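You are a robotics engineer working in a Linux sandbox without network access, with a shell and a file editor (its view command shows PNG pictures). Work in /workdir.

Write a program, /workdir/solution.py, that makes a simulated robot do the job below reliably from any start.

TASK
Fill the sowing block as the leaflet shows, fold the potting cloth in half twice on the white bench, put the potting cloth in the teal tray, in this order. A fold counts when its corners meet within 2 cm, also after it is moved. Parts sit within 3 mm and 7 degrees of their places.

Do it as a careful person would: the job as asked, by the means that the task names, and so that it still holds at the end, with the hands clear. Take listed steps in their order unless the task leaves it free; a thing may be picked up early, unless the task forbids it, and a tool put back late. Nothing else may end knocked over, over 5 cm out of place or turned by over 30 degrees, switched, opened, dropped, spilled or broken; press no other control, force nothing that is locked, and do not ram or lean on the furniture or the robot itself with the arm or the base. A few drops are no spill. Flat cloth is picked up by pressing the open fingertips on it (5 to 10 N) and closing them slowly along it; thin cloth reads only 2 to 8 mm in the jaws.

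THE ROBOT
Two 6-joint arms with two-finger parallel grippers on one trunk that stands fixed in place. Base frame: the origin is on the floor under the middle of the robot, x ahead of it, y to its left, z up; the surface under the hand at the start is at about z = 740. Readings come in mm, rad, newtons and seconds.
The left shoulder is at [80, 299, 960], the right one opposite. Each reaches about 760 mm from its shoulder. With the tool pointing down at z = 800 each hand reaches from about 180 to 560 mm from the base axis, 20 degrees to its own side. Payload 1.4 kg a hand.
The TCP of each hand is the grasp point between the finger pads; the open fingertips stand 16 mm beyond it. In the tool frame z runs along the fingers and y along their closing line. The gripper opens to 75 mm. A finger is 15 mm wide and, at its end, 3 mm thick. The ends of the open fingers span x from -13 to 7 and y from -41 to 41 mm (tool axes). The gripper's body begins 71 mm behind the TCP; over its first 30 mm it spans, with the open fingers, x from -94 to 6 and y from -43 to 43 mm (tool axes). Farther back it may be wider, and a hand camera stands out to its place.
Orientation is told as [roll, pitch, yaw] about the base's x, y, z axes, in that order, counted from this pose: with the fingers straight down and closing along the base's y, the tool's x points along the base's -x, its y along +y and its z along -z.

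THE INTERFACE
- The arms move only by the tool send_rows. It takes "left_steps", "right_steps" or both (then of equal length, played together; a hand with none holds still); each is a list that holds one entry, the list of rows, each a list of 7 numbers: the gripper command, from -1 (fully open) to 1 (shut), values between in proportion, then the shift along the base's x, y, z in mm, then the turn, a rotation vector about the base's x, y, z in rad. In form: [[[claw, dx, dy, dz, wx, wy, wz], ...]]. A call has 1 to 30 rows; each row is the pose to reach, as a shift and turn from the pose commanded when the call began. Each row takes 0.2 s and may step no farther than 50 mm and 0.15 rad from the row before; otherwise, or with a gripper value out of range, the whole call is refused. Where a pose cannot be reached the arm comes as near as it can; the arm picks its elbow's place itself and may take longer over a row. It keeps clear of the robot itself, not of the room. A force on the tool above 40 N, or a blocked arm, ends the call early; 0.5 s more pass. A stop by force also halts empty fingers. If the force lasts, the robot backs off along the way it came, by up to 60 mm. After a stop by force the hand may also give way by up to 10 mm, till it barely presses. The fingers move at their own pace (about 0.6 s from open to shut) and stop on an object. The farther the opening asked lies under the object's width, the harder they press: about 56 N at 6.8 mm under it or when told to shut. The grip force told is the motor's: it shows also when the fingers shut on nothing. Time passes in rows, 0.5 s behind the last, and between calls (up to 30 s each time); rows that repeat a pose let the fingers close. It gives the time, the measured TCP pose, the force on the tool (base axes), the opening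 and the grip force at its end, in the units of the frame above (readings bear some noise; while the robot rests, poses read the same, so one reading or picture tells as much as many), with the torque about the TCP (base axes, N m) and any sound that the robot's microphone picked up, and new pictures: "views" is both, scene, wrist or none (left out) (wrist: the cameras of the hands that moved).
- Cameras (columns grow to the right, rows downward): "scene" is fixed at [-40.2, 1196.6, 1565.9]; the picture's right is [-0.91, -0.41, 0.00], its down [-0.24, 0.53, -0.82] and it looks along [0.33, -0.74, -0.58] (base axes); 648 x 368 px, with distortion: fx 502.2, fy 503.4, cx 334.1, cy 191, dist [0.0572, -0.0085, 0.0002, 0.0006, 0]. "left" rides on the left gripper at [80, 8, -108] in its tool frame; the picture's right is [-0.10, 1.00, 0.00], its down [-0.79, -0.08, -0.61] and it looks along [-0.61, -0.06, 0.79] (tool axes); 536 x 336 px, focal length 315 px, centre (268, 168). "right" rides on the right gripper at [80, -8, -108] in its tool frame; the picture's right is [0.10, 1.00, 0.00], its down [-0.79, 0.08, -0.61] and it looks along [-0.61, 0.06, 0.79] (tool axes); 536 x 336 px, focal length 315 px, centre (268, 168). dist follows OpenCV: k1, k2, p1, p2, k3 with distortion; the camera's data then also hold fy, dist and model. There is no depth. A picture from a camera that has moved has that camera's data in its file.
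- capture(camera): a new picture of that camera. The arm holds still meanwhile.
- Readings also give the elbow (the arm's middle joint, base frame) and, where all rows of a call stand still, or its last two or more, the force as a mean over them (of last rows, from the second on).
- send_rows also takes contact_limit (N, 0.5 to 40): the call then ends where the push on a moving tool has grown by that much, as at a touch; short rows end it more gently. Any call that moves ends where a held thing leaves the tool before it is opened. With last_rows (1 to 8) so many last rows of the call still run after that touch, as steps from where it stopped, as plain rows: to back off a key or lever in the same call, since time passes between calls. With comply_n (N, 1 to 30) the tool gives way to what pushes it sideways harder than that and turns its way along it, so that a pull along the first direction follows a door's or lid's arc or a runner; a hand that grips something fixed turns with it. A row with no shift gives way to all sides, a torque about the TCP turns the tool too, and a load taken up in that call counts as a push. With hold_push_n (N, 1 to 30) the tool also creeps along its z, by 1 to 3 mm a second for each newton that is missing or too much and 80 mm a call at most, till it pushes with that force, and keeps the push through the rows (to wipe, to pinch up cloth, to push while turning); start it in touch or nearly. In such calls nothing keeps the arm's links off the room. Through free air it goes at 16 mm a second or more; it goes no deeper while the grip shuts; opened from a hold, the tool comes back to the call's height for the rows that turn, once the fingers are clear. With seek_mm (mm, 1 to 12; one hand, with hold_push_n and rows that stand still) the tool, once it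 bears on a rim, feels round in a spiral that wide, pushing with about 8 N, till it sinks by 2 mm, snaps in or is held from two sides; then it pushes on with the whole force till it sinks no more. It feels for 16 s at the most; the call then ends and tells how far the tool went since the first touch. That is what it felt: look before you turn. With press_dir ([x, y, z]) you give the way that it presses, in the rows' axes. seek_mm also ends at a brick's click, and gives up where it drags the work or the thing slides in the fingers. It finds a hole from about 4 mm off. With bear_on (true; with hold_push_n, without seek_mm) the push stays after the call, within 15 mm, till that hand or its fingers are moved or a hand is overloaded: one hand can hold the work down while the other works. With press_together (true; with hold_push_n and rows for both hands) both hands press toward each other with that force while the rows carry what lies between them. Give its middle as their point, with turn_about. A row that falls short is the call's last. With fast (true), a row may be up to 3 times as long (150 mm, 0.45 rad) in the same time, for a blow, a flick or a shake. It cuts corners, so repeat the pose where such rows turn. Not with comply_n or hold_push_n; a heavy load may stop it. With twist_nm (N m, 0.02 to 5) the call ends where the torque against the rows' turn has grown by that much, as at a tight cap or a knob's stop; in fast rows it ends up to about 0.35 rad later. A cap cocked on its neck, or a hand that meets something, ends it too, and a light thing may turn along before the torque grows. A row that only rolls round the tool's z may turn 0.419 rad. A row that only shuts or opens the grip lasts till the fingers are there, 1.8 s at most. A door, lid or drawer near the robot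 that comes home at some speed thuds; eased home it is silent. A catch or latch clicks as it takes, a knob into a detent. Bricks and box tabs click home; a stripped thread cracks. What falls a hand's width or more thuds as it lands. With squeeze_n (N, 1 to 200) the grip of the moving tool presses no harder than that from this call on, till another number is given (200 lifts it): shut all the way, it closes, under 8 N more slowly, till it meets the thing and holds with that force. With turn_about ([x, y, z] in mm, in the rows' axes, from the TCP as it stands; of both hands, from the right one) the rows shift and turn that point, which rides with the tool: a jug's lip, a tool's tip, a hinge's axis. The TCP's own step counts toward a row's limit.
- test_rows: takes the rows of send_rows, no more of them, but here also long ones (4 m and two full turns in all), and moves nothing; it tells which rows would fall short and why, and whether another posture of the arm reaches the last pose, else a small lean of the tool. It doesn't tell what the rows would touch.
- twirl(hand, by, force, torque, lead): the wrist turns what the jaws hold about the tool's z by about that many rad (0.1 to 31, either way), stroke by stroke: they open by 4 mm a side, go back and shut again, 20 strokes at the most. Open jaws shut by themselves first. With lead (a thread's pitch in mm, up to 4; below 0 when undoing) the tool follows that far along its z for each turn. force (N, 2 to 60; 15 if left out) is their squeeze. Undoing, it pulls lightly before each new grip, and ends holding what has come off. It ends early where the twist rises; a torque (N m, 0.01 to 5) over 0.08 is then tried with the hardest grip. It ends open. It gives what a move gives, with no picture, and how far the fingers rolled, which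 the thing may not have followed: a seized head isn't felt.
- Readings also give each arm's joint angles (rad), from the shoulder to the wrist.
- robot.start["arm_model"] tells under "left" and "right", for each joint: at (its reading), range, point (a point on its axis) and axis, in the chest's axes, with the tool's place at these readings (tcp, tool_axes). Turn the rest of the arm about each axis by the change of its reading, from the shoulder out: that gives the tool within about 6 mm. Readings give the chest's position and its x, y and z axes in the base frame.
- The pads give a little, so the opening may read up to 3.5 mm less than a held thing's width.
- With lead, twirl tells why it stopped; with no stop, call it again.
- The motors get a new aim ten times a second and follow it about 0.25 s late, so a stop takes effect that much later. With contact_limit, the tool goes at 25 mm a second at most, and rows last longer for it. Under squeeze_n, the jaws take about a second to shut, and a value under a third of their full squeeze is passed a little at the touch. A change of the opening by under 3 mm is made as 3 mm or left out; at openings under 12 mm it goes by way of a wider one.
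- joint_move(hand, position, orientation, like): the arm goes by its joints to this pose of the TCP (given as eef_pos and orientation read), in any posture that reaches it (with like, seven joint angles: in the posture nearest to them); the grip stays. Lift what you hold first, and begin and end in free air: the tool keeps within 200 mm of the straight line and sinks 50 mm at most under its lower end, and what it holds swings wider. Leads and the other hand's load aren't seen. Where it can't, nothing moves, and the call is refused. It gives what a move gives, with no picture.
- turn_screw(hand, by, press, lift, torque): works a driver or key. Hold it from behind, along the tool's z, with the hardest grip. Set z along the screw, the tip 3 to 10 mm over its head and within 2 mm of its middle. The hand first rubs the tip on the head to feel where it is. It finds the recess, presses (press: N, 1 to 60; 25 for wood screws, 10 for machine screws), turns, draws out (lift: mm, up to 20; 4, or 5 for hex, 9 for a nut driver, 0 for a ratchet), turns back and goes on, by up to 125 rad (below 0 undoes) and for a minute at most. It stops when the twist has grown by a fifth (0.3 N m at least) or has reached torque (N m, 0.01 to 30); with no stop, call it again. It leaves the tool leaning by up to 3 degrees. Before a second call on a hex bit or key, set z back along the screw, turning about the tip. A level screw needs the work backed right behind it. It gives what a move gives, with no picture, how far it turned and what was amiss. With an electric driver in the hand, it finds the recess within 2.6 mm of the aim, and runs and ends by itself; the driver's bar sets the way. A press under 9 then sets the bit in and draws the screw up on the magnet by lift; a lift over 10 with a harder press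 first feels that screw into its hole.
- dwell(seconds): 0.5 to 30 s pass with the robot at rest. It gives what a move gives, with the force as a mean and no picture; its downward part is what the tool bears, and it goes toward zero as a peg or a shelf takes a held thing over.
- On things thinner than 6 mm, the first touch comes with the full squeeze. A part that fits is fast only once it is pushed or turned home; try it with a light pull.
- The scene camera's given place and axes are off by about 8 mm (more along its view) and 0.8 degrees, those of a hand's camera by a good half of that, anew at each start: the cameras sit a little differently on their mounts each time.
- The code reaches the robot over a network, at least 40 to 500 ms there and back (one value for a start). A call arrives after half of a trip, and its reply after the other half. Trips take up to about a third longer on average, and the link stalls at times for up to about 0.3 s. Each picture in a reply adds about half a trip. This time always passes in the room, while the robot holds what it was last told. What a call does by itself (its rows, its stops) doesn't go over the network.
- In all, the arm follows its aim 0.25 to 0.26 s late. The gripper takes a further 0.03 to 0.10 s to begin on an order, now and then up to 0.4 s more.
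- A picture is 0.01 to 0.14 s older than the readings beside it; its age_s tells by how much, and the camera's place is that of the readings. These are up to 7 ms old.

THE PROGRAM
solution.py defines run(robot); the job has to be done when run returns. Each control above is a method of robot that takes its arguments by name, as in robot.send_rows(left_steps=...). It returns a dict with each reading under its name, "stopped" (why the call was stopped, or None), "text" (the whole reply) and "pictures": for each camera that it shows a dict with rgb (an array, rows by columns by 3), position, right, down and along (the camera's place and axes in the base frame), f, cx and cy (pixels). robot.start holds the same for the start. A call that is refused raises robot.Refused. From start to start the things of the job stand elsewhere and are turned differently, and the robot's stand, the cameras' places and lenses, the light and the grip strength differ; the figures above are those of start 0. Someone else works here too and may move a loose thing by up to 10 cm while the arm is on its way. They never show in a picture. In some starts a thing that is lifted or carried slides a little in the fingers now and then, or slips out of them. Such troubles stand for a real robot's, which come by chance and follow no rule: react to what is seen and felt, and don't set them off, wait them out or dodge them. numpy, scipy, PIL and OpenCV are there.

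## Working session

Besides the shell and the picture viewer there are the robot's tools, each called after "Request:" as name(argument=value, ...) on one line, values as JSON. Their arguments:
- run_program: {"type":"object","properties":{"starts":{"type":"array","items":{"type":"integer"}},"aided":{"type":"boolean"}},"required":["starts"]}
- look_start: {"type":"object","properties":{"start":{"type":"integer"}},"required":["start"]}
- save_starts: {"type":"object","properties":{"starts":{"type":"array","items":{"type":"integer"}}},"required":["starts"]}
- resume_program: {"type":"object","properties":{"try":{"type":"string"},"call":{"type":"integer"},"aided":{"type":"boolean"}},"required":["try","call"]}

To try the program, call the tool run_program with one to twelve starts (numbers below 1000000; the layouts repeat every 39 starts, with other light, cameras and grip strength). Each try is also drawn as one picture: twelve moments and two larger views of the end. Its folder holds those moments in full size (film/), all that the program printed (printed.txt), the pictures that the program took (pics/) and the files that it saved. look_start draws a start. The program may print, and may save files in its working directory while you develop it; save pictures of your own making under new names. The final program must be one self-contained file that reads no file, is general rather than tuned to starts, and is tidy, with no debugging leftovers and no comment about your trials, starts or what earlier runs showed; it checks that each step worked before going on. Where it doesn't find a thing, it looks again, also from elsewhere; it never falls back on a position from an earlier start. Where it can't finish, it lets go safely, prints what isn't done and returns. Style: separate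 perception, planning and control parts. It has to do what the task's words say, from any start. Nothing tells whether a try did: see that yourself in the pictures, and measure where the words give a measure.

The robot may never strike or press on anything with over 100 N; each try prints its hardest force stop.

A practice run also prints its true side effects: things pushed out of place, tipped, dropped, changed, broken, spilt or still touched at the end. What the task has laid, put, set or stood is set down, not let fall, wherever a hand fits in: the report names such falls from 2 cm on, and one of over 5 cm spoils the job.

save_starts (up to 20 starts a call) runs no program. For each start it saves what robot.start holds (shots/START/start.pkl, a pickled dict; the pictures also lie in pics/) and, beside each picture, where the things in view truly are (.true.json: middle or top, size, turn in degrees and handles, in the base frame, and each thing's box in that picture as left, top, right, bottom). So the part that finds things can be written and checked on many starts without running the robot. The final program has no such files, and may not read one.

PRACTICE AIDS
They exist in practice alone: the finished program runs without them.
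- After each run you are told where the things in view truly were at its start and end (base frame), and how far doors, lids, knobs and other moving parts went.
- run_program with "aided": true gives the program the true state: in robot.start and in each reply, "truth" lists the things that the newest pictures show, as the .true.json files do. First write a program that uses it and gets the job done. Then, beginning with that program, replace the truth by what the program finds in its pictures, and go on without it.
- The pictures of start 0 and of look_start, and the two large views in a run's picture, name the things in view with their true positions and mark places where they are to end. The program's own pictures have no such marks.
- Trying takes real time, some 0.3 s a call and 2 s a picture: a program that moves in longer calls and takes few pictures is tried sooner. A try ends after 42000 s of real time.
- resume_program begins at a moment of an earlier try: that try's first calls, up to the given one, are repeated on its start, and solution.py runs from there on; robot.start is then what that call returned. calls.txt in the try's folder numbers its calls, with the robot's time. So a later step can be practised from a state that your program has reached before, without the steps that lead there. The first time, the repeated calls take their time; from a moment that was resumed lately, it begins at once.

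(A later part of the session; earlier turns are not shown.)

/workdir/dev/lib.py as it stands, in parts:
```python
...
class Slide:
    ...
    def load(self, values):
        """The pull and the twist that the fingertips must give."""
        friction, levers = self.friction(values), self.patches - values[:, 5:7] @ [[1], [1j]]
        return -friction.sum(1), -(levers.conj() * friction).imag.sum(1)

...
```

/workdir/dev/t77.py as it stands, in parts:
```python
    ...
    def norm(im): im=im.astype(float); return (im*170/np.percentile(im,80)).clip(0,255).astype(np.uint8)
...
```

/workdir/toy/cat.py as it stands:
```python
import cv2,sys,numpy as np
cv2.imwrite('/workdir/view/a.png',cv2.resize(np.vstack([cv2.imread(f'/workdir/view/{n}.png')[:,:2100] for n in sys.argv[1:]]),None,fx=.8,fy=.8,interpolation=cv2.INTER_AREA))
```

Request:
run_program(starts=[1024,1025,1026,1027,1028,1029,1030,1031,1032,1033,1034,1035], aided=false)

```text
start 1024: the program ran to its end; ended at 1414 s after 673 calls; force stops 0; side effects: none; picture: runs/152_start1024/film.png
truly, at the start (base frame, mm): sowing block middle [654.0, 307.0, 754.0], turned -89.0 degrees; red seed tube middle [458.0, 360.0, 769.0], turned -51.0 degrees; yellow seed tube middle [438.0, 460.0, 769.0], turned 93.0 degrees; blue seed tube middle [549.0, 376.0, 769.0], turned 30.0 degrees; green seed tube middle [401.0, 335.0, 769.0], turned 91.0 degrees; purple seed tube middle [388.0, 422.0, 769.0], turned -106.0 degrees; soil tamper middle [553.0, 217.0, 775.0], turned -178.0 degrees; dust blower middle [352.0, 210.0, 782.0], turned 31.0 degrees; leaf brush middle [555.0, 131.0, 781.0], turned 130.0 degrees; dropper bottle middle [345.0, 124.0, 780.0], turned -105.0 degrees; seedling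 dibber middle [463.0, 202.0, 784.0], turned -110.0 degrees; potting cloth middle [584.0, -90.0, 741.0], its own corners [[400.0, 69.0, 742.0], [417.0, -254.0, 741.0], [760.0, -241.0, 741.0], [740.0, 78.0, 752.0]], 100% lying open; white bench top [648.0, -50.0, 740.0], turned -90.0 degrees; teal tray top [594.0, -419.0, 744.0], turned -84.0 degrees
truly, at the end (base frame, mm): sowing block middle [654.0, 307.0, 754.0], turned -89.0 degrees; red seed tube middle [681.0, 410.0, 779.0], turned -70.0 degrees; yellow seed tube middle [683.0, 358.0, 779.0], turned 66.0 degrees; blue seed tube middle [684.0, 308.0, 779.0], turned -8.0 degrees; green seed tube middle [685.0, 256.0, 779.0], turned 81.0 degrees; purple seed tube middle [685.0, 205.0, 779.0], turned -154.0 degrees; soil tamper middle [622.0, 409.0, 785.0], turned -158.0 degrees; dust blower middle [623.0, 357.0, 792.0], turned 54.0 degrees; leaf brush middle [623.0, 306.0, 791.0], turned 149.0 degrees; dropper bottle middle [626.0, 255.0, 790.0], turned -127.0 degrees; seedling dibber middle [625.0, 205.0, 794.0], turned -106.0 degrees; potting cloth middle [598.0, -420.0, 749.0], its own corners [[517.0, -341.0, 759.0], [522.0, -345.0, 745.0], [522.0, -340.0, 747.0], [523.0, -336.0, 753.0]], 26% lying open; white bench top [648.0, -50.0, 740.0], turned -90.0 degrees; teal tray top [594.0, -419.0, 744.0], turned -84.0 degrees; teal tray middle [594.0, -419.0, 752.0], turned -84.0 degrees
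Done: the block is filled, and the cloth lies in the tray, folded twice.

start 1025: the program ran to its end; ended at 1083 s after 654 calls; force stops 0; side effects: none; picture: runs/152_start1025/film.png
truly, at the start (base frame, mm): sowing block middle [598.0, 336.0, 754.0], turned -72.0 degrees; red seed tube middle [437.0, 446.0, 769.0], turned 99.0 degrees; yellow seed tube middle [401.0, 359.0, 769.0], turned -3.0 degrees; blue seed tube middle [552.0, 142.0, 769.0], turned 13.0 degrees; green seed tube middle [464.0, 218.0, 769.0], turned -7.0 degrees; purple seed tube middle [344.0, 147.0, 769.0], turned 26.0 degrees; soil tamper middle [332.0, 318.0, 775.0], turned -93.0 degrees; dust blower middle [287.0, 375.0, 782.0], turned 103.0 degrees; leaf brush middle [390.0, 304.0, 781.0], turned -36.0 degrees; dropper bottle middle [473.0, 120.0, 780.0], turned 164.0 degrees; seedling dibber middle [300.0, 211.0, 784.0], turned 17.0 degrees; potting cloth middle [457.0, -96.0, 741.0], its own corners [[272.0, 62.0, 742.0], [291.0, -261.0, 741.0], [633.0, -247.0, 741.0], [614.0, 76.0, 741.0]], 100% lying open; white bench top [598.0, -50.0, 740.0], turned -90.0 degrees; teal tray top [582.0, -432.0, 744.0], turned -78.0 degrees
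truly, at the end (base frame, mm): sowing block middle [598.0, 336.0, 754.0], turned -72.0 degrees; red seed tube middle [596.0, 442.0, 779.0], turned 82.0 degrees; yellow seed tube middle [612.0, 394.0, 779.0], turned -43.0 degrees; blue seed tube middle [628.0, 346.0, 779.0], turned 36.0 degrees; green seed tube middle [643.0, 297.0, 779.0], turned 25.0 degrees; purple seed tube middle [659.0, 248.0, 779.0], turned 49.0 degrees; soil tamper middle [538.0, 425.0, 785.0], turned -23.0 degrees; dust blower middle [555.0, 376.0, 792.0], turned 153.0 degrees; leaf brush middle [570.0, 328.0, 791.0], turned -82.0 degrees; dropper bottle middle [586.0, 278.0, 790.0], turned 136.0 degrees; seedling dibber middle [600.0, 231.0, 794.0], turned 60.0 degrees; potting cloth middle [593.0, -436.0, 749.0], its own corners [[506.0, -361.0, 758.0], [511.0, -369.0, 745.0], [509.0, -365.0, 747.0], [514.0, -360.0, 757.0]], 27% lying open; white bench top [598.0, -50.0, 740.0], turned -90.0 degrees; teal tray top [582.0, -432.0, 744.0], turned -78.0 degrees; teal tray middle [582.0, -432.0, 752.0], turned -78.0 degrees
Done: the block is filled, and the cloth lies in the tray, folded twice.

start 1026: the program ran to its end; ended at 1021 s after 628 calls; force stops 0; side effects: none; picture: runs/152_start1026/film.png
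truly, at the start (base frame, mm): sowing block middle [676.0, 299.0, 754.0], turned -73.0 degrees; red seed tube middle [481.0, 439.0, 769.0], turned 110.0 degrees; yellow seed tube middle [379.0, 232.0, 769.0], turned 161.0 degrees; blue seed tube middle [474.0, 162.0, 769.0], turned 109.0 degrees; green seed tube middle [332.0, 110.0, 769.0], turned 102.0 degrees; purple seed tube middle [336.0, 291.0, 769.0], turned 71.0 degrees; soil tamper middle [529.0, 166.0, 775.0], turned 84.0 degrees; dust blower middle [478.0, 251.0, 782.0], turned -126.0 degrees; leaf brush middle [537.0, 346.0, 781.0], turned -121.0 degrees; dropper bottle middle [431.0, 111.0, 780.0], turned -172.0 degrees; seedling dibber middle [367.0, 346.0, 784.0], turned 129.0 degrees; potting cloth middle [532.0, -103.0, 741.0], its own corners [[341.0, 47.0, 742.0], [373.0, -275.0, 741.0], [714.0, -247.0, 741.0], [682.0, 75.0, 741.0]], 100% lying open; white bench top [648.0, -50.0, 740.0], turned -90.0 degrees; teal tray top [624.0, -404.0, 744.0], turned -89.0 degrees
truly, at the end (base frame, mm): sowing block middle [676.0, 299.0, 754.0], turned -73.0 degrees; red seed tube middle [675.0, 404.0, 779.0], turned 91.0 degrees; yellow seed tube middle [690.0, 357.0, 779.0], turned 158.0 degrees; blue seed tube middle [704.0, 307.0, 779.0], turned 139.0 degrees; green seed tube middle [718.0, 259.0, 779.0], turned 173.0 degrees; purple seed tube middle [733.0, 210.0, 779.0], turned 15.0 degrees; soil tamper middle [618.0, 388.0, 785.0], turned 128.0 degrees; dust blower middle [633.0, 339.0, 792.0], turned -116.0 degrees; leaf brush middle [646.0, 290.0, 791.0], turned -106.0 degrees; dropper bottle middle [662.0, 242.0, 790.0], turned -141.0 degrees; seedling dibber middle [676.0, 193.0, 794.0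], turned 91.0 degrees; potting cloth middle [628.0, -399.0, 749.0], its own corners [[552.0, -313.0, 758.0], [557.0, -320.0, 745.0], [556.0, -316.0, 747.0], [561.0, -314.0, 757.0]], 27% lying open; white bench top [648.0, -50.0, 740.0], turned -90.0 degrees; teal tray top [624.0, -404.0, 744.0], turned -89.0 degrees; teal tray middle [624.0, -404.0, 752.0], turned -89.0 degrees
Done: the block is filled, and the cloth lies in the tray, folded twice.

start 1027: the program ran to its end; ended at 1095 s after 653 calls; force stops 0; side effects: none; picture: runs/152_start1027/film.png
truly, at the start (base frame, mm): sowing block middle [623.0, 280.0, 754.0], turned -88.0 degrees; red seed tube middle [672.0, 474.0, 769.0], turned 107.0 degrees; yellow seed tube middle [474.0, 239.0, 769.0], turned 177.0 degrees; blue seed tube middle [526.0, 207.0, 769.0], turned 41.0 degrees; green seed tube middle [496.0, 316.0, 769.0], turned -158.0 degrees; purple seed tube middle [453.0, 480.0, 769.0], turned 36.0 degrees; soil tamper middle [341.0, 192.0, 775.0], turned -159.0 degrees; dust blower middle [434.0, 379.0, 782.0], turned -24.0 degrees; leaf brush middle [400.0, 163.0, 781.0], turned -118.0 degrees; dropper bottle middle [465.0, 160.0, 780.0], turned 138.0 degrees; seedling dibber middle [386.0, 468.0, 784.0], turned -163.0 degrees; potting cloth middle [562.0, -51.0, 741.0], its own corners [[371.0, 99.0, 742.0], [403.0, -223.0, 741.0], [744.0, -195.0, 741.0], [712.0, 127.0, 741.0]], 100% lying open; white bench top [648.0, 0.0, 740.0], turned -90.0 degrees; teal tray top [611.0, -352.0, 744.0], turned -95.0 degrees
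truly, at the end (base frame, mm): sowing block middle [623.0, 280.0, 754.0], turned -88.0 degrees; red seed tube middle [650.0, 382.0, 779.0], turned 89.0 degrees; yellow seed tube middle [653.0, 332.0, 779.0], turned 179.0 degrees; blue seed tube middle [654.0, 280.0, 779.0], turned 51.0 degrees; green seed tube middle [656.0, 230.0, 779.0], turned -156.0 degrees; purple seed tube middle [658.0, 179.0, 779.0], turned 10.0 degrees; soil tamper middle [590.0, 381.0, 785.0], turned -111.0 degrees; dust blower middle [592.0, 329.0, 792.0], turned -33.0 degrees; leaf brush middle [593.0, 279.0, 791.0], turned -160.0 degrees; dropper bottle middle [596.0, 227.0, 790.0], turned 89.0 degrees; seedling dibber middle [596.0, 177.0, 794.0], turned 157.0 degrees; potting cloth middle [603.0, -353.0, 749.0], its own corners [[518.0, -281.0, 757.0], [517.0, -290.0, 745.0], [514.0, -286.0, 747.0], [519.0, -280.0, 756.0]], 26% lying open; white bench top [648.0, 0.0, 740.0], turned -90.0 degrees; teal tray top [611.0, -352.0, 744.0], turned -95.0 degrees; teal tray middle [611.0, -352.0, 752.0], turned -95.0 degrees
Done: the block is filled, and the cloth lies in the tray, folded twice.

start 1028: the program ran to its end; ended at 1088 s after 604 calls; force stops 0; side effects: none; picture: runs/152_start1028/film.png
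truly, at the start (base frame, mm): sowing block middle [530.0, 310.0, 754.0], turned 97.0 degrees; red seed tube middle [489.0, 527.0, 769.0], turned -122.0 degrees; yellow seed tube middle [354.0, 434.0, 769.0], turned -107.0 degrees; blue seed tube middle [308.0, 383.0, 769.0], turned 69.0 degrees; green seed tube middle [312.0, 177.0, 769.0], turned -6.0 degrees; purple seed tube middle [419.0, 351.0, 769.0], turned -129.0 degrees; soil tamper middle [253.0, 380.0, 775.0], turned 117.0 degrees; dust blower middle [331.0, 310.0, 782.0], turned -11.0 degrees; leaf brush middle [412.0, 170.0, 781.0], turned -116.0 degrees; dropper bottle middle [250.0, 442.0, 780.0], turned 120.0 degrees; seedling dibber middle [274.0, 267.0, 784.0], turned 10.0 degrees; potting cloth middle [418.0, -33.0, 741.0], its own corners [[242.0, 135.0, 742.0], [243.0, -189.0, 741.0], [586.0, -194.0, 741.0], [585.0, 130.0, 741.0]], 100% lying open; white bench top [548.0, 0.0, 740.0], turned -90.0 degrees
truly, at the end (base frame, mm): sowing block middle [531.0, 310.0, 754.0], turned 97.0 degrees; green seed tube middle [495.0, 357.0, 779.0], turned -83.0 degrees; purple seed tube middle [489.0, 407.0, 779.0], turned -123.0 degrees; leaf brush middle [560.0, 314.0, 791.0], turned -165.0 degrees; dropper bottle middle [555.0, 364.0, 790.0], turned 11.0 degrees; seedling dibber middle [548.0, 415.0, 794.0], turned 82.0 degrees; potting cloth middle [450.0, -395.0, 749.0], its own corners [[352.0, -339.0, 758.0], [358.0, -341.0, 745.0], [356.0, -337.0, 747.0], [357.0, -335.0, 756.0]], 27% lying open; teal tray top [448.0, -399.0, 744.0], turned -76.0 degrees; teal tray middle [448.0, -399.0, 752.0], turned -76.0 degrees
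Done: the block is filled, and the cloth lies in the tray, folded twice.

start 1029: the program ran to its end; ended at 1214 s after 708 calls; force stops 0; side effects: none; picture: runs/152_start1029/film.png
truly, at the start (base frame, mm): sowing block middle [513.0, 250.0, 754.0], turned -90.0 degrees; red seed tube middle [448.0, 517.0, 769.0], turned -33.0 degrees; yellow seed tube middle [391.0, 391.0, 769.0], turned -57.0 degrees; blue seed tube middle [617.0, 228.0, 769.0], turned -140.0 degrees; green seed tube middle [418.0, 140.0, 769.0], turned -138.0 degrees; purple seed tube middle [312.0, 221.0, 769.0], turned 81.0 degrees; soil tamper middle [410.0, 314.0, 775.0], turned 74.0 degrees; dust blower middle [255.0, 264.0, 782.0], turned 180.0 degrees; leaf brush middle [313.0, 337.0, 781.0], turned 169.0 degrees; dropper bottle middle [365.0, 124.0, 780.0], turned -154.0 degrees; seedling dibber middle [234.0, 210.0, 784.0], turned 19.0 degrees; potting cloth middle [479.0, -70.0, 741.0], its own corners [[302.0, 97.0, 742.0], [305.0, -227.0, 741.0], [648.0, -230.0, 741.0], [645.0, 94.0, 741.0]], 100% lying open; white bench top [548.0, -50.0, 740.0], turned -90.0 degrees
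truly, at the end (base frame, mm): sowing block middle [513.0, 250.0, 754.0], turned -90.0 degrees; green seed tube middle [544.0, 199.0, 779.0], turned 174.0 degrees; purple seed tube middle [543.0, 148.0, 779.0], turned 82.0 degrees; dust blower middle [484.0, 302.0, 792.0], turned 131.0 degrees; leaf brush middle [484.0, 250.0, 791.0], turned 74.0 degrees; dropper bottle middle [484.0, 199.0, 790.0], turned 153.0 degrees; seedling dibber middle [483.0, 148.0, 794.0], turned 84.0 degrees; potting cloth middle [480.0, -418.0, 749.0], its own corners [[439.0, -312.0, 757.0], [440.0, -318.0, 745.0], [440.0, -314.0, 747.0], [448.0, -315.0, 756.0]], 27% lying open; white bench top [548.0, -50.0, 740.0], turned -90.0 degrees; teal tray top [489.0, -421.0, 744.0], turned -123.0 degrees; teal tray middle [489.0, -421.0, 752.0], turned -123.0 degrees
Done: the block is filled, and the cloth lies in the tray, folded twice.

start 1030: the program ran to its end; ended at 1135 s after 659 calls; force stops 0; side effects: none; picture: runs/152_start1030/film.png
truly, at the start (base frame, mm): sowing block middle [499.0, 247.0, 754.0], turned -96.0 degrees; red seed tube middle [197.0, 171.0, 769.0], turned -68.0 degrees; yellow seed tube middle [308.0, 392.0, 769.0], turned 50.0 degrees; blue seed tube middle [356.0, 391.0, 769.0], turned -172.0 degrees; green seed tube middle [210.0, 452.0, 769.0], turned -107.0 degrees; purple seed tube middle [184.0, 294.0, 769.0], turned -54.0 degrees; soil tamper middle [307.0, 143.0, 775.0], turned 129.0 degrees; dust blower middle [359.0, 301.0, 782.0], turned -42.0 degrees; leaf brush middle [221.0, 356.0, 781.0], turned 102.0 degrees; dropper bottle middle [277.0, 293.0, 780.0], turned -9.0 degrees; seedling dibber middle [312.0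, 219.0, 784.0], turned -116.0 degrees; potting cloth middle [380.0, -95.0, 741.0], its own corners [[187.0, 54.0, 742.0], [221.0, -268.0, 741.0], [562.0, -238.0, 741.0], [528.0, 84.0, 741.0]], 100% lying open; white bench top [498.0, -50.0, 740.0], turned -90.0 degrees; teal tray top [497.0, -458.0, 744.0], turned -101.0 degrees; sowing leaflet middle [720.0, 210.0, 873.0], turned -87.0 degrees
truly, at the end (base frame, mm): sowing block middle [499.0, 247.0, 754.0], turned -96.0 degrees; green seed tube middle [523.0, 193.0, 779.0], turned -65.0 degrees; purple seed tube middle [518.0, 142.0, 779.0], turned -158.0 degrees; leaf brush middle [470.0, 250.0, 791.0], turned -44.0 degrees; dropper bottle middle [464.0, 200.0, 790.0], turned -110.0 degrees; seedling dibber middle [458.0, 150.0, 794.0], turned -109.0 degrees; potting cloth middle [490.0, -456.0, 749.0], its own corners [[412.0, -374.0, 758.0], [418.0, -379.0, 745.0], [415.0, -375.0, 747.0], [417.0, -371.0, 758.0]], 27% lying open; white bench top [498.0, -50.0, 740.0], turned -90.0 degrees; teal tray top [497.0, -458.0, 744.0], turned -101.0 degrees; teal tray middle [497.0, -458.0, 752.0], turned -101.0 degrees
Done: the block is filled, and the cloth lies in the tray, folded twice.

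start 1031: the program ran to its end; ended at 1327 s after 645 calls; force stops 0; side effects: none; picture: runs/152_start1031/film.png
truly, at the start (base frame, mm): sowing block middle [620.0, 345.0, 754.0], turned -100.0 degrees; red seed tube middle [294.0, 320.0, 769.0], turned 41.0 degrees; yellow seed tube middle [381.0, 230.0, 769.0], turned -63.0 degrees; blue seed tube middle [484.0, 370.0, 769.0], turned -92.0 degrees; green seed tube middle [477.0, 245.0, 769.0], turned -123.0 degrees; purple seed tube middle [367.0, 401.0, 769.0], turned -76.0 degrees; soil tamper middle [497.0, 452.0, 775.0], turned 3.0 degrees; dust blower middle [426.0, 569.0, 782.0], turned 173.0 degrees; leaf brush middle [421.0, 389.0, 781.0], turned 39.0 degrees; dropper bottle middle [421.0, 513.0, 780.0], turned 159.0 degrees; seedling dibber middle [293.0, 245.0, 784.0], turned 176.0 degrees; potting cloth middle [510.0, 3.0, 741.0], its own corners [[342.0, 178.0, 742.0], [328.0, -145.0, 741.0], [670.0, -165.0, 741.0], [684.0, 158.0, 741.0]], 100% lying open; white bench top [598.0, 50.0, 740.0], turned -90.0 degrees; teal tray top [577.0, -361.0, 744.0], turned -120.0 degrees
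truly, at the end (base frame, mm): sowing block middle [620.0, 345.0, 754.0], turned -100.0 degrees; red seed tube middle [668.0, 440.0, 779.0], turned 100.0 degrees; yellow seed tube middle [660.0, 390.0, 779.0], turned -61.0 degrees; blue seed tube middle [651.0, 340.0, 779.0], turned -87.0 degrees; green seed tube middle [642.0, 289.0, 779.0], turned -126.0 degrees; purple seed tube middle [633.0, 240.0, 779.0], turned -70.0 degrees; soil tamper middle [609.0, 451.0, 785.0], turned 19.0 degrees; dust blower middle [600.0, 400.0, 792.0], turned 127.0 degrees; leaf brush middle [590.0, 350.0, 791.0], turned 81.0 degrees; dropper bottle middle [582.0, 301.0, 790.0], turned 178.0 degrees; seedling dibber middle [573.0, 251.0, 794.0], turned -146.0 degrees; potting cloth middle [568.0, -361.0, 749.0], its own corners [[520.0, -256.0, 757.0], [527.0, -263.0, 745.0], [527.0, -259.0, 747.0], [529.0, -259.0, 756.0]], 27% lying open; white bench top [598.0, 50.0, 740.0], turned -90.0 degrees; teal tray top [577.0, -361.0, 744.0], turned -120.0 degrees; teal tray middle [577.0, -361.0, 752.0], turned -120.0 degrees
Done: the block is filled, and the cloth lies in the tray, folded twice.

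start 1032: the program ran to its end; ended at 1241 s after 619 calls; force stops 0; side effects: none; picture: runs/152_start1032/film.png
truly, at the start (base frame, mm): sowing block middle [513.0, 250.0, 754.0], turned -90.0 degrees; red seed tube middle [353.0, 147.0, 769.0], turned -18.0 degrees; yellow seed tube middle [602.0, 287.0, 769.0], turned -15.0 degrees; blue seed tube middle [416.0, 215.0, 769.0], turned 100.0 degrees; green seed tube middle [319.0, 269.0, 769.0], turned -84.0 degrees; purple seed tube middle [530.0, 445.0, 769.0], turned 99.0 degrees; soil tamper middle [295.0, 418.0, 775.0], turned 34.0 degrees; dust blower middle [258.0, 312.0, 782.0], turned -8.0 degrees; leaf brush middle [334.0, 345.0, 781.0], turned 71.0 degrees; dropper bottle middle [401.0, 302.0, 780.0], turned 41.0 degrees; seedling dibber middle [299.0, 122.0, 784.0], turned -12.0 degrees; potting cloth middle [418.0, -92.0, 741.0], its own corners [[237.0, 71.0, 742.0], [248.0, -253.0, 741.0], [590.0, -248.0, 741.0], [580.0, 76.0, 741.0]], 100% lying open; white bench top [548.0, -50.0, 740.0], turned -90.0 degrees
truly, at the end (base frame, mm): sowing block middle [513.0, 250.0, 754.0], turned -90.0 degrees; yellow seed tube middle [544.0, 302.0, 779.0], turned 47.0 degrees; blue seed tube middle [544.0, 250.0, 779.0], turned 108.0 degrees; green seed tube middle [543.0, 198.0, 779.0], turned -128.0 degrees; purple seed tube middle [544.0, 148.0, 779.0], turned 64.0 degrees; leaf brush middle [484.0, 251.0, 791.0], turned -26.0 degrees; dropper bottle middle [484.0, 199.0, 790.0], turned 27.0 degrees; seedling dibber middle [483.0, 148.0, 794.0], turned 26.0 degrees; potting cloth middle [425.0, -444.0, 749.0], its own corners [[361.0, -349.0, 759.0], [368.0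, -355.0, 745.0], [367.0, -350.0, 747.0], [368.0, -350.0, 757.0]], 27% lying open; white bench top [548.0, -50.0, 740.0], turned -90.0 degrees; teal tray top [429.0, -446.0, 744.0], turned -105.0 degrees; teal tray middle [429.0, -446.0, 752.0], turned -105.0 degrees
Done: the block is filled, and the cloth lies in the tray, folded twice.

start 1033: the program ran to its end; ended at 1061 s after 616 calls; force stops 0; side effects: none; picture: runs/152_start1033/film.png
truly, at the start (base frame, mm): sowing block middle [643.0, 310.0, 754.0], turned -115.0 degrees; red seed tube middle [376.0, 455.0, 769.0], turned -39.0 degrees; yellow seed tube middle [581.0, 500.0, 769.0], turned -144.0 degrees; blue seed tube middle [403.0, 367.0, 769.0], turned 50.0 degrees; green seed tube middle [350.0, 283.0, 769.0], turned -101.0 degrees; purple seed tube middle [396.0, 198.0, 769.0], turned -60.0 degrees; soil tamper middle [493.0, 510.0, 775.0], turned 77.0 degrees; dust blower middle [498.0, 388.0, 782.0], turned -178.0 degrees; leaf brush middle [422.0, 255.0, 781.0], turned 124.0 degrees; dropper bottle middle [488.0, 255.0, 780.0], turned -4.0 degrees; seedling dibber middle [472.0, 313.0, 784.0], turned 42.0 degrees; potting cloth middle [523.0, -50.0, 741.0], its own corners [[351.0, 122.0, 742.0], [344.0, -201.0, 741.0], [687.0, -215.0, 741.0], [694.0, 109.0, 741.0]], 100% lying open; white bench top [648.0, 0.0, 740.0], turned -90.0 degrees; teal tray top [565.0, -404.0, 744.0], turned -120.0 degrees
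truly, at the end (base frame, mm): sowing block middle [643.0, 310.0, 754.0], turned -115.0 degrees; red seed tube middle [712.0, 390.0, 779.0], turned -106.0 degrees; yellow seed tube middle [692.0, 343.0, 779.0], turned 168.0 degrees; blue seed tube middle [671.0, 296.0, 779.0], turned 39.0 degrees; green seed tube middle [649.0, 251.0, 779.0], turned -92.0 degrees; purple seed tube middle [628.0, 204.0, 779.0], turned -52.0 degrees; soil tamper middle [659.0, 414.0, 785.0], turned 43.0 degrees; dust blower middle [638.0, 368.0, 792.0], turned -162.0 degrees; leaf brush middle [615.0, 322.0, 791.0], turned 171.0 degrees; dropper bottle middle [594.0, 277.0, 790.0], turned 39.0 degrees; seedling dibber middle [572.0, 230.0, 794.0], turned 32.0 degrees; potting cloth middle [557.0, -407.0, 749.0], its own corners [[515.0, -301.0, 758.0], [521.0, -308.0, 745.0], [521.0, -303.0, 747.0], [523.0, -302.0, 756.0]], 27% lying open; white bench top [648.0, 0.0, 740.0], turned -90.0 degrees; teal tray top [565.0, -404.0, 744.0], turned -120.0 degrees; teal tray middle [565.0, -404.0, 752.0], turned -120.0 degrees
Done: the block is filled, and the cloth lies in the tray, folded twice.

start 1034: the program ran to its end; ended at 1134 s after 635 calls; force stops 0; side effects: none; picture: runs/152_start1034/film.png
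truly, at the start (base frame, mm): sowing block middle [619.0, 312.0, 754.0], turned -78.0 degrees; red seed tube middle [405.0, 271.0, 769.0], turned 20.0 degrees; yellow seed tube middle [355.0, 178.0, 769.0], turned -127.0 degrees; blue seed tube middle [467.0, 542.0, 769.0], turned 150.0 degrees; green seed tube middle [284.0, 149.0, 769.0], turned -169.0 degrees; purple seed tube middle [311.0, 413.0, 769.0], turned 33.0 degrees; soil tamper middle [463.0, 188.0, 775.0], turned 32.0 degrees; dust blower middle [315.0, 354.0, 782.0], turned 109.0 degrees; leaf brush middle [493.0, 387.0, 781.0], turned 30.0 degrees; dropper bottle middle [475.0, 254.0, 780.0], turned -88.0 degrees; seedling dibber middle [342.0, 236.0, 784.0], turned -52.0 degrees; potting cloth middle [497.0, -42.0, 741.0], its own corners [[312.0, 116.0, 742.0], [331.0, -207.0, 741.0], [673.0, -194.0, 741.0], [654.0, 129.0, 741.0]], 100% lying open; white bench top [598.0, 0.0, 740.0], turned -90.0 degrees; teal tray top [442.0, -328.0, 744.0], turned -88.0 degrees; teal tray middle [442.0, -328.0, 752.0], turned -88.0 degrees; black point tile middle [301.0, 906.0, 766.0], turned -90.0 degrees
truly, at the end (base frame, mm): sowing block middle [619.0, 312.0, 754.0], turned -78.0 degrees; red seed tube middle [627.0, 417.0, 779.0], turned 27.0 degrees; yellow seed tube middle [638.0, 368.0, 779.0], turned -69.0 degrees; blue seed tube middle [648.0, 317.0, 779.0], turned 121.0 degrees; green seed tube middle [660.0, 268.0, 779.0], turned -98.0 degrees; purple seed tube middle [670.0, 219.0, 779.0], turned 50.0 degrees; soil tamper middle [568.0, 406.0, 785.0], turned 79.0 degrees; dust blower middle [578.0, 354.0, 792.0], turned 83.0 degrees; leaf brush middle [591.0, 305.0, 791.0], turned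 -32.0 degrees; dropper bottle middle [599.0, 256.0, 790.0], turned -136.0 degrees; seedling dibber middle [610.0, 205.0, 794.0], turned -49.0 degrees; potting cloth middle [436.0, -327.0, 749.0], its own corners [[344.0, -263.0, 757.0], [352.0, -263.0, 745.0], [350.0, -259.0, 747.0], [350.0, -259.0, 757.0]], 26% lying open; white bench top [598.0, 0.0, 740.0], turned -90.0 degrees; teal tray top [442.0, -328.0, 744.0], turned -88.0 degrees; teal tray middle [442.0, -328.0, 752.0], turned -88.0 degrees; black point tile middle [301.0, 906.0, 766.0], turned -90.0 degrees
Done: the block is filled, and the cloth lies in the tray, folded twice.

start 1035: the program ran to its end; ended at 1079 s after 620 calls; force stops 0; side effects: none; picture: runs/152_start1035/film.png
truly, at the start (base frame, mm): sowing block middle [612.0, 335.0, 754.0], turned -94.0 degrees; red seed tube middle [494.0, 226.0, 769.0], turned -112.0 degrees; yellow seed tube middle [308.0, 340.0, 769.0], turned -166.0 degrees; blue seed tube middle [475.0, 394.0, 769.0], turned 92.0 degrees; green seed tube middle [363.0, 478.0, 769.0], turned 91.0 degrees; purple seed tube middle [433.0, 273.0, 769.0], turned -38.0 degrees; soil tamper middle [433.0, 333.0, 775.0], turned 121.0 degrees; dust blower middle [317.0, 173.0, 782.0], turned 145.0 degrees; leaf brush middle [392.0, 387.0, 781.0], turned -93.0 degrees; dropper bottle middle [430.0, 156.0, 780.0], turned 169.0 degrees; seedling dibber middle [490.0, 284.0, 784.0], turned -67.0 degrees; potting cloth middle [454.0, -42.0, 741.0], its own corners [[289.0, 137.0, 742.0], [269.0, -186.0, 741.0], [611.0, -213.0, 741.0], [631.0, 110.0, 741.0]], 100% lying open; white bench top [598.0, 0.0, 740.0], turned -90.0 degrees; teal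 tray top [470.0, -364.0, 744.0], turned -122.0 degrees
truly, at the end (base frame, mm): sowing block middle [612.0, 335.0, 754.0], turned -94.0 degrees; yellow seed tube middle [646.0, 384.0, 779.0], turned 133.0 degrees; blue seed tube middle [642.0, 333.0, 779.0], turned 82.0 degrees; purple seed tube middle [636.0, 231.0, 779.0], turned -51.0 degrees; potting cloth middle [463.0, -366.0, 749.0], its own corners [[423.0, -260.0, 758.0], [425.0, -266.0, 745.0], [425.0, -262.0, 747.0], [428.0, -260.0, 757.0]], 27% lying open; white bench top [598.0, 0.0, 740.0], turned -90.0 degrees; teal tray top [470.0, -365.0, 744.0], turned -122.0 degrees; teal tray middle [470.0, -365.0, 752.0], turned -122.0 degrees
Done: the block is filled, and the cloth lies in the tray, folded twice.
```

```bash
cd /workdir; cp solution.py dev/final_152.py; cp -r src dev/src_152; ls runs/152_start1028 runs/152_start1028/film; python3 - <<'EOF'
import numpy as np
C={1024:[[517,-341,759],[522,-345,745],[522,-340,747],[523,-336,753]],
1025:[[506,-361,758],[511,-369,745],[509,-365,747],[514,-360,757]],
1026:[[552,-313,758],[557,-320,745],[556,-316,747],[561,-314,757]],
1027:[[518,-281,757],[517,-290,745],[514,-286,747],[519,-280,756]],
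1028:[[352,-339,758],[358,-341,745],[356,-337,747],[357,-335,756]],
1029:[[439,-312,757],[440,-318,745],[440,-314,747],[448,-315,756]],
1030:[[412,-374,758],[418,-379,745],[415,-375,747],[417,-371,758]],
1031:[[520,-256,757],[527,-263,745],[527,-259,747],[529,-259,756]],
1032:[[361,-349,759],[368,-355,745],[367,-350,747],[368,-350,757]],
1033:[[515,-301,758],[521,-308,745],[521,-303,747],[523,-302,756]],
1034:[[344,-263,757],[352,-263,745],[350,-259,747],[350,-259,757]],
1035:[[423,-260,758],[425,-266,745],[425,-262,747],[428,-260,757]]}
for k,c in C.items():
    c=np.array(c,float); print(k, np.linalg.norm(c[:,None]-c,axis=2).max().round(1), np.linalg.norm((c[:,None]-c)[...,:2],axis=2).max().round(1))
EOF
cat runs/152_start1024/printed.txt
```

```text
runs/152_start1028:
calls.txt
film
film.png
pics
printed.txt
solution.py

runs/152_start1028/film:
00_0s.png
01_40s.png
02_81s.png
03_110s.png
04_183s.png
05_258s.png
06_358s.png
07_496s.png
08_686s.png
09_801s.png
10_940s.png
11_1088s.png
1024 15.4 9.1
1025 16.1 9.5
1026 15.6 9.1
1027 15.0 10.2
1028 14.5 6.4
1029 13.9 9.5
1030 15.3 8.1
1031 15.6 9.9
1032 16.8 9.2
1033 15.9 9.2
1034 14.4 8.0
1035 14.5 6.7
Done: the block is filled, and the cloth lies in the tray, folded twice.
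```

```bash
cd /workdir; python3 - <<'EOF'
from PIL import Image
im=Image.open('runs/152_start1028/film.png'); print(im.size)
import glob
ims=[Image.open(sorted(glob.glob(f'runs/152_start{n}/film/11_*.png'))[0]) for n in range(1024,1036)]
print(ims[0].size)
EOF
```

```text
(1280, 1000)
(640, 400)
```

View /workdir/runs/152_start1035/film.png

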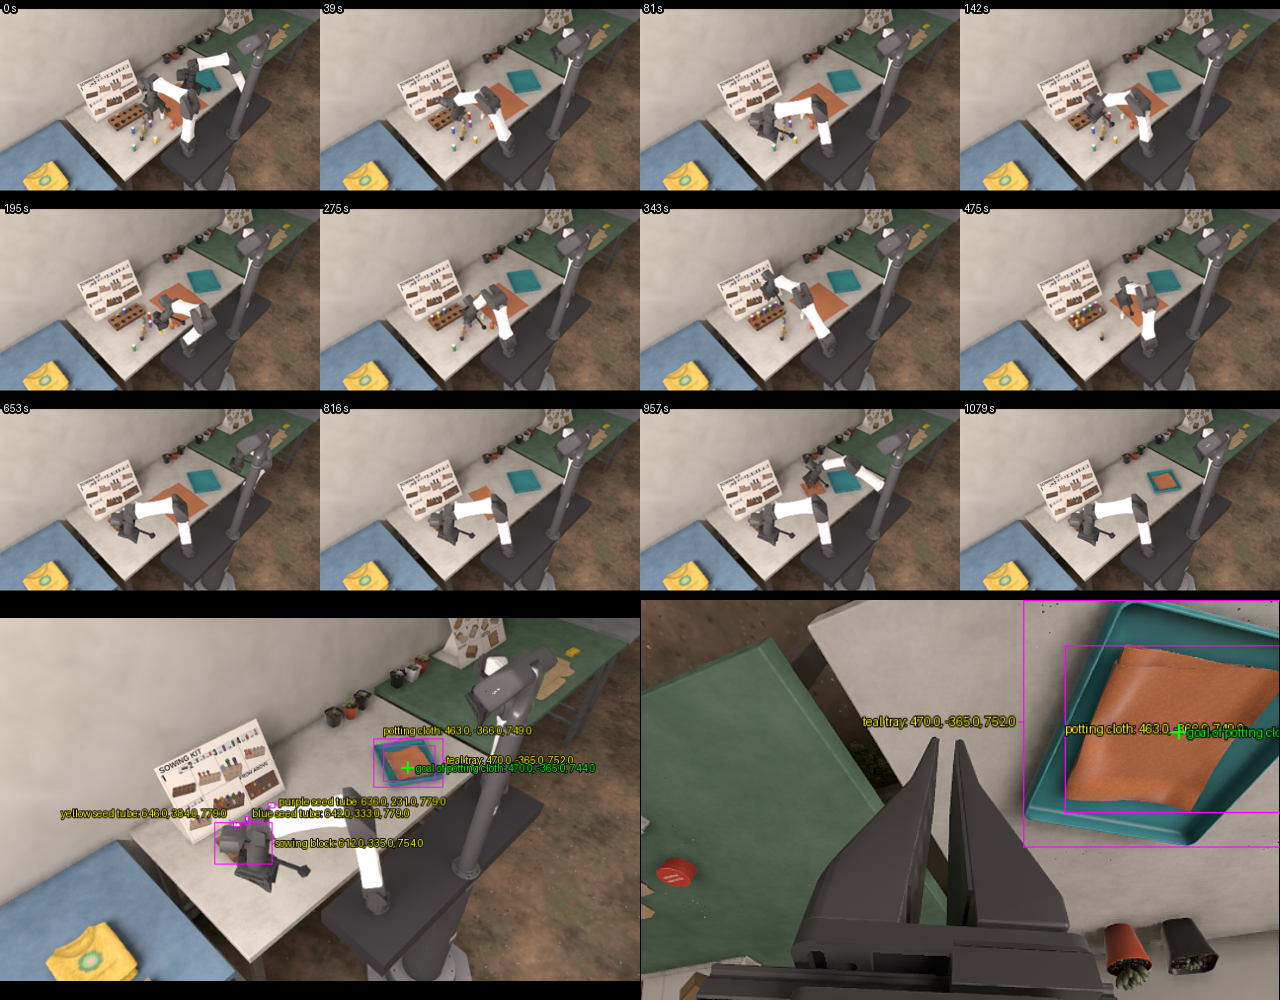

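```bash
cd /workdir; ls runs/152_start1035/pics | wc -l; ls runs/152_start1035/pics | grep scene.png | tail -30 | tr '\n' ' '; cat src/90_run.py; cat runs/152_start1035/pics/$(ls runs/152_start1035/pics | grep left.json | tail -1)
```

```text
284
000_scene.png 

def run(robot):
    workplace = Workplace(robot)
    filling, folding = Filling(workplace), Folding(workplace)
    steps = {"fill the sowing block": (filling.run, filling.back_off),
             "fold the cloth in half": (folding.fold_once, folding.back_off),
             "fold it in half again": (folding.fold_again, folding.back_off),
             "put the cloth in the teal tray": (folding.put_away, folding.back_off),
             "leave it folded there": (folding.check_corners, folding.back_off)}
    for count, (step, back_off) in enumerate(steps.values()):
        try:
            step()
        except Exception as trouble:
            say('FAILED',traceback.format_exc())  # DEV
            print(f"Stopped: {trouble}. Not done: {'; '.join(list(steps)[count:])}.")
            back_off()
            break
    else:
        print("Done: the block is filled, and the cloth lies in the tray, folded twice.")
    for arm in workplace.body.arms:
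        workplace.park(arm)
{"position": [454.9, 237.5, 875.1], "right": [0.9398, -0.2191, -0.2624], "down": [0.1432, -0.4445, 0.8843], "along": [-0.3104, -0.8685, -0.3863], "f": 315.3, "cx": 268.0, "cy": 168.0, "age_s": 0.043}
```

```bash
cd /workdir; cat > dev/blk.py <<'EOF'
"""blk.py RUN n:x:y:turn ... : the last own picture that shows the whole block"""
import sys,glob,json,numpy as np,cv2
ims=[]
for a in sys.argv[2:]:
    n,x,y,t=map(int,a.split(':')); t=np.radians(t); R=np.array([[np.cos(t),-np.sin(t)],[np.sin(t),np.cos(t)]])
    P=np.array([[*(R@[u,v]+[x,y]),z] for u in(-102,102) for v in(-30,30) for z in(768,800)])
    got=[]
    for f in sorted(glob.glob(f'/workdir/runs/{sys.argv[1]}_start{n}/pics/*_left.json'),reverse=True):
        c=json.load(open(f)); d=(P-c['position'])@np.array([c['right'],c['down'],c['along']]).T
        uv=d[:,:2]/d[:,2:]*c['f']+[c['cx'],c['cy']]
        if (d[:,2]>0).all() and (uv>0).all() and (uv<[536,336]).all():
            im=cv2.imread(f[:-4]+'png'); cv2.putText(im,f'{n} {f.split("/")[-1][:3]}',(4,18),0,.6,(0,255,255),2); ims.append(im); break
while len(ims)%3: ims.append(0*ims[0])
cv2.imwrite('/workdir/view/a.png',np.vstack([np.hstack(ims[i:i+3]) for i in range(0,len(ims),3)]))
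EOF
python3 dev/blk.py 152 1028:531:310:97 1029:513:250:-90 1030:499:247:-96 1032:513:250:-90 1035:612:335:-94; ls runs/152_start1035/pics | tail -3
```

```text
663_right.png
668_right.json
668_right.png
```

View /workdir/view/a.png

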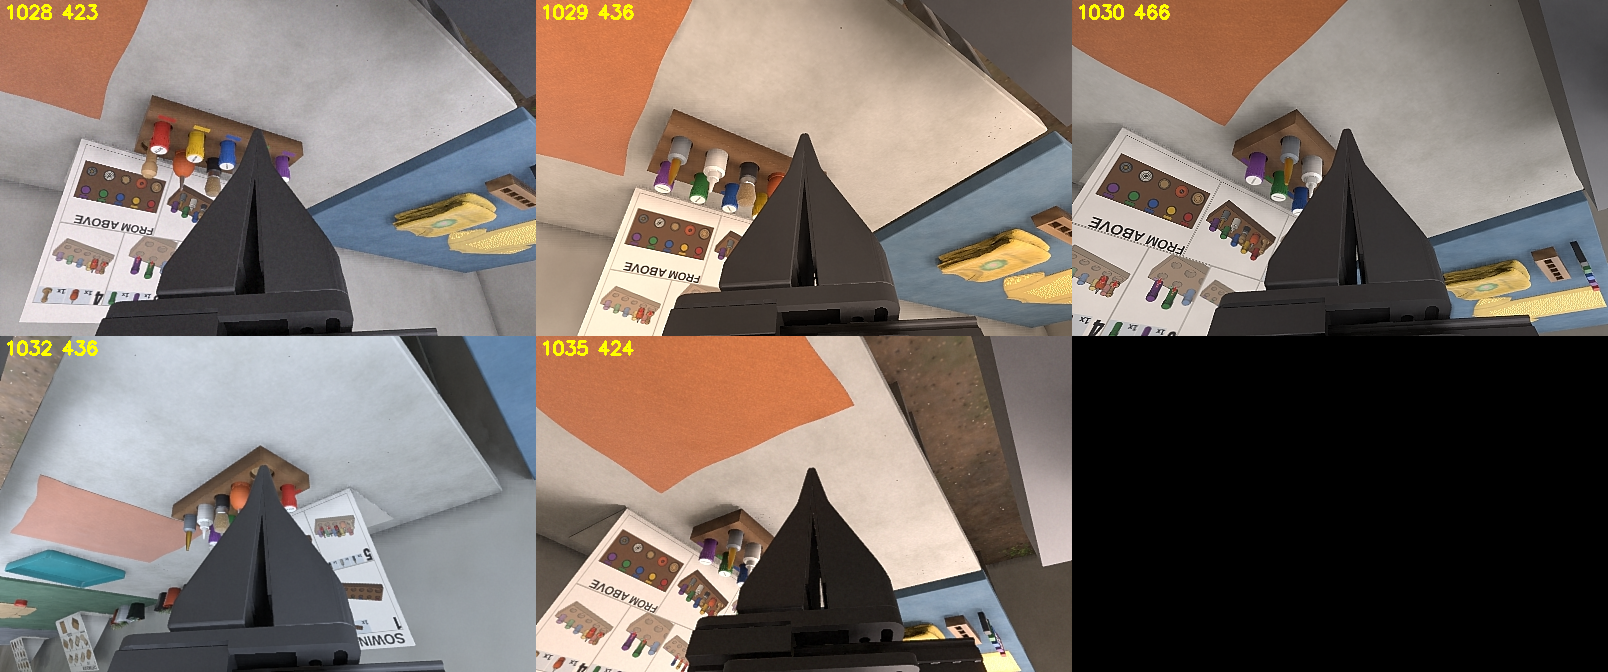

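```bash
cd /workdir; cat > dev/blk.py <<'EOF'
"""blk.py RUN n:x:y:turn ... : the last own pictures that show the whole block"""
import sys,glob,json,numpy as np,cv2
ims=[]
for a in sys.argv[2:]:
    n,x,y,t=map(int,a.split(':')); t=np.radians(t); R=np.array([[np.cos(t),-np.sin(t)],[np.sin(t),np.cos(t)]])
    P=np.array([[*(R@[u,v]+[x,y]),z] for u in np.linspace(-102,102,5) for v in(-30,30) for z in(768,800)])
    got=0
    for f in sorted(glob.glob(f'/workdir/runs/{sys.argv[1]}_start{n}/pics/*t.json'),reverse=True):
        c=json.load(open(f)); d=(P-c['position'])@np.array([c['right'],c['down'],c['along']]).T
        uv=d[:,:2]/d[:,2:]*c['f']+[c['cx'],c['cy']]
        if (d[:,2]>0).all() and d[:,2].mean()<480 and (uv>0).all() and (uv<[536,300]).all() and (np.abs(uv[:,0]-265)>(uv[:,1]-115)*.6).all():
            im=cv2.imread(f[:-4]+'png'); m=uv.mean(0); s=max(np.ptp(uv[:,0])*1.45/536,np.ptp(uv[:,1])*1.6/336)
            im=cv2.warpAffine(im,np.array([[s,0,m[0]-268*s],[0,s,m[1]-168*s]]),(536,336),flags=cv2.WARP_INVERSE_MAP|cv2.INTER_CUBIC)[::-1,::-1].copy()
            cv2.putText(im,f'{n} {f.split("/")[-1][:5]}',(4,18),0,.6,(0,255,255),2); ims.append(cv2.resize(im,(400,250))); got+=1
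            if got==2: break
while len(ims)%4: ims.append(0*ims[0])
cv2.imwrite('/workdir/view/a.png',np.vstack([np.hstack(ims[i:i+4]) for i in range(0,len(ims),4)]))
EOF
python3 dev/blk.py 152 1028:531:310:97 1029:513:250:-90 1030:499:247:-96 1032:513:250:-90 1035:612:335:-94
```

```text
(no output)
```

View /workdir/view/a.png

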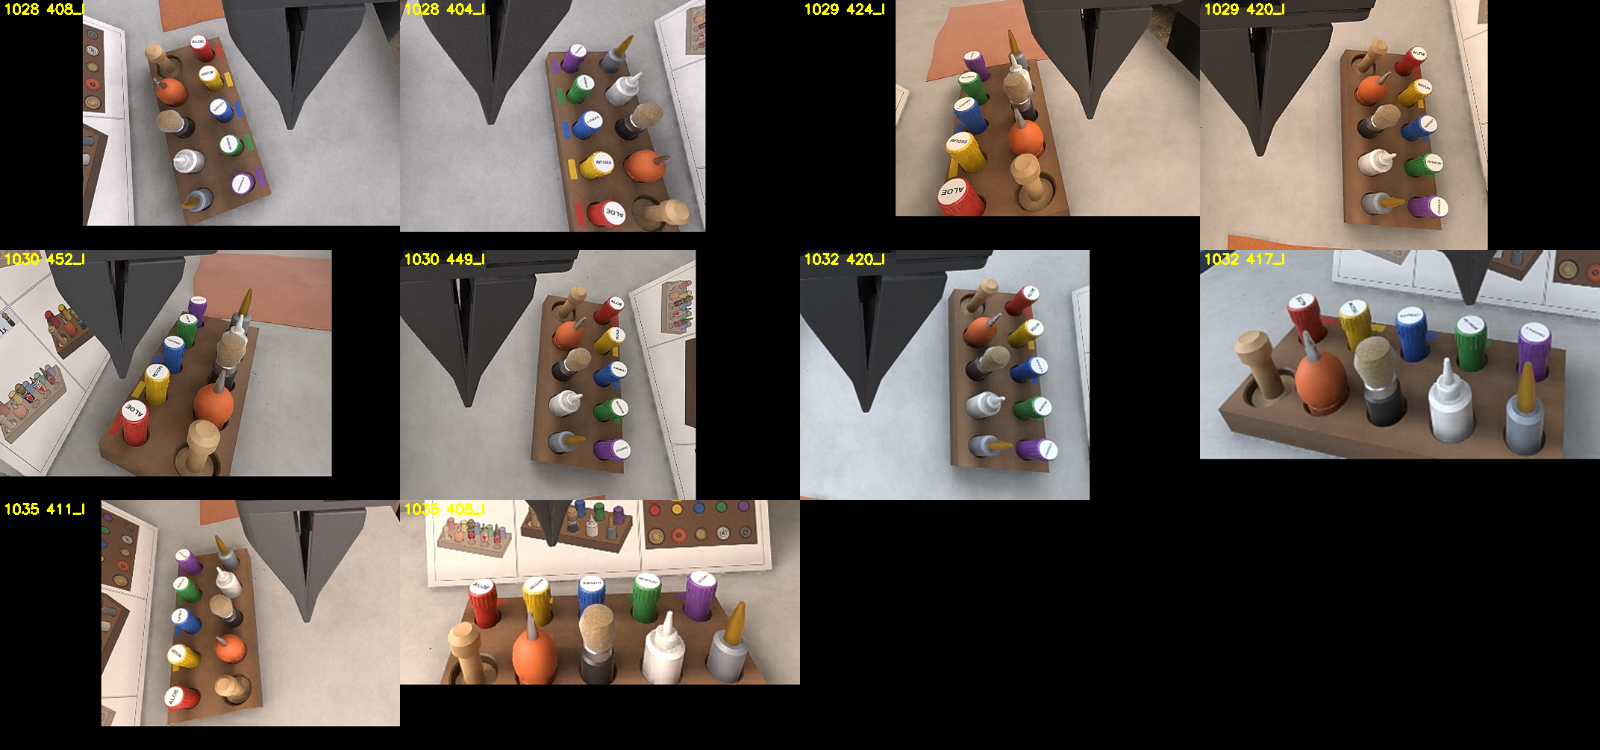

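```bash
cd /workdir; cmp solution.py runs/152_start1028/solution.py && echo same; grep -n "open(\|import \|truth\|DEV\|SHOT\|say(\|print(\|pickle\|imwrite\|sleep" solution.py; echo; grep -n "#" solution.py | cut -c1-190; echo; grep -n -i "trial\|start [0-9]\|earlier\|run [0-9]\|layout" solution.py | cut -c1-170; head -40 solution.py
```

```text
same
6:import itertools
7:from dataclasses import dataclass
8:from functools import partial
10:import cv2
11:import numpy as np
12:from scipy.optimize import least_squares
13:from scipy.spatial.transform import Rotation
2780:            print(f"Stopped: {trouble}. Not done: {'; '.join(list(steps)[count:])}.")
2784:        print("Done: the block is filled, and the cloth lies in the tray, folded twice.")

27:# ======================================================================================================
28:# Geometry
29:# ======================================================================================================
160:# ======================================================================================================
161:# The things: hand, block and parts
162:# ======================================================================================================
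391:# In the leaflet's order. Holes 0 to 4 lie by the colour marks, 5 to 9 in the other row, both from the red end.
412:# ======================================================================================================
413:# Perception: pictures and edges
414:# ======================================================================================================
582:# ======================================================================================================
583:# Perception: the block, and what it tells about the arms
584:# ======================================================================================================
741:# ======================================================================================================
742:# Perception: the parts
743:# ======================================================================================================
745:# Logarithms of red to green, of blue to green and of the brightness, each relative to the bench.
868:# ======================================================================================================
869:# Perception: the bench from above, the cloth and the tray
870:# ======================================================================================================
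968:# ======================================================================================================
969:# Planning: reach, clearance, ways and viewpoints
970:# ======================================================================================================
1103:# ======================================================================================================
1104:# Planning: taking and placing parts
1105:# ======================================================================================================
1273:# ======================================================================================================
1274:# Planning: work on the cloth
1275:# ======================================================================================================
1388:    # Share of the way to the laying frame, x in it, height, step apart, share of the second tilt and of the three leans.
1719:    # The grips to try in turn: the gap, the lower fingertip's x on landing, under the fold and when shut, and its z scooped and shut.
1727:        # Frame (the fold at the start, the packet at the end), the lower fingertip's x and z in it, shares of gap and second angles.
1787:# ======================================================================================================
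1788:# Control
1789:# ======================================================================================================
2035:# ======================================================================================================
2036:# The job
2037:# ======================================================================================================

566:        def misses(trial):
567:            return np.concatenate([((view.project(apply(trial, points)) - goals) * normals).sum(1)
1089:        trial = way + bow * [aside * np.sign(kinematics.base[1]), -back, 0, -out, 0, 0]
1090:        height = (apply(kinematics.forward(trial), balls[:, :3])[..., 2] - balls[:, 3]).min(1)
1091:        room = min(height.min() - min(CARRY_HEIGHT, height[0], height[-1]) + 2, body_clearance(kinematics, trial).min() - 20, 0)
1093:            apart = room_between(arm_balls(kinematics, trial), other)
1096:            best = (room, trial)
1318:    """Least squares over stacked trials; rate gives strains and dislikes. Returns values and their worst strain."""
1319:    def misses(trials):
1320:        return np.concatenate([part.reshape(len(trials), -1) for part in rate(trials)], 1)
1348:    """The parts of a rating side by side, one row for each trial, counting only what is above zero."""
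"""Fill the sowing block, fold the potting cloth twice and put it in the teal tray.

Lengths are in mm and angles in rad. Poses are 4x4 matrices, in the base frame unless said otherwise.
The file runs from geometry and the models of the things through perception, planning and control to the job.
"""
import itertools
from dataclasses import dataclass
from functools import partial

import cv2
import numpy as np
from scipy.optimize import least_squares
from scipy.spatial.transform import Rotation

DEG = np.pi / 180
UP = np.array([0.0, 0.0, 1.0])


class Failure(Exception):
    """A step that did not work."""


class Setback(Failure):
    """A failure after which the step can be tried again."""


# ======================================================================================================
# Geometry
# ======================================================================================================

def rot(vector):
    return Rotation.from_rotvec(vector).as_matrix()


def rotvec(matrix):
    return Rotation.from_matrix(matrix).as_rotvec()


def unit(vectors):
    return vectors / np.maximum(np.linalg.norm(vectors, axis=-1, keepdims=True), 1e-9)
```

```bash
cd /workdir; head -3 runs/152_start1024/calls.txt; for n in $(seq 1024 1035); do echo $n $(cut -d' ' -f4- runs/152_start$n/calls.txt | sort | uniq -c | tr '\n' ';' | tr -s ' ' | cut -c1-260); done
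```

```text
1 4.9 s send_rows
2 8.0 s send_rows
3 9.5 s dwell
1024 153 capture; 159 dwell; 341 send_rows; 20 test_rows;
1025 148 capture; 150 dwell; 336 send_rows; 20 test_rows;
1026 138 capture; 147 dwell; 323 send_rows; 20 test_rows;
1027 145 capture; 149 dwell; 339 send_rows; 20 test_rows;
1028 138 capture; 141 dwell; 305 send_rows; 20 test_rows;
1029 153 capture; 158 dwell; 377 send_rows; 20 test_rows;
1030 147 capture; 152 dwell; 329 send_rows; 31 test_rows;
1031 143 capture; 147 dwell; 335 send_rows; 20 test_rows;
1032 139 capture; 141 dwell; 319 send_rows; 20 test_rows;
1033 138 capture; 142 dwell; 316 send_rows; 20 test_rows;
1034 139 capture; 141 dwell; 335 send_rows; 20 test_rows;
1035 139 capture; 143 dwell; 318 send_rows; 20 test_rows;
```

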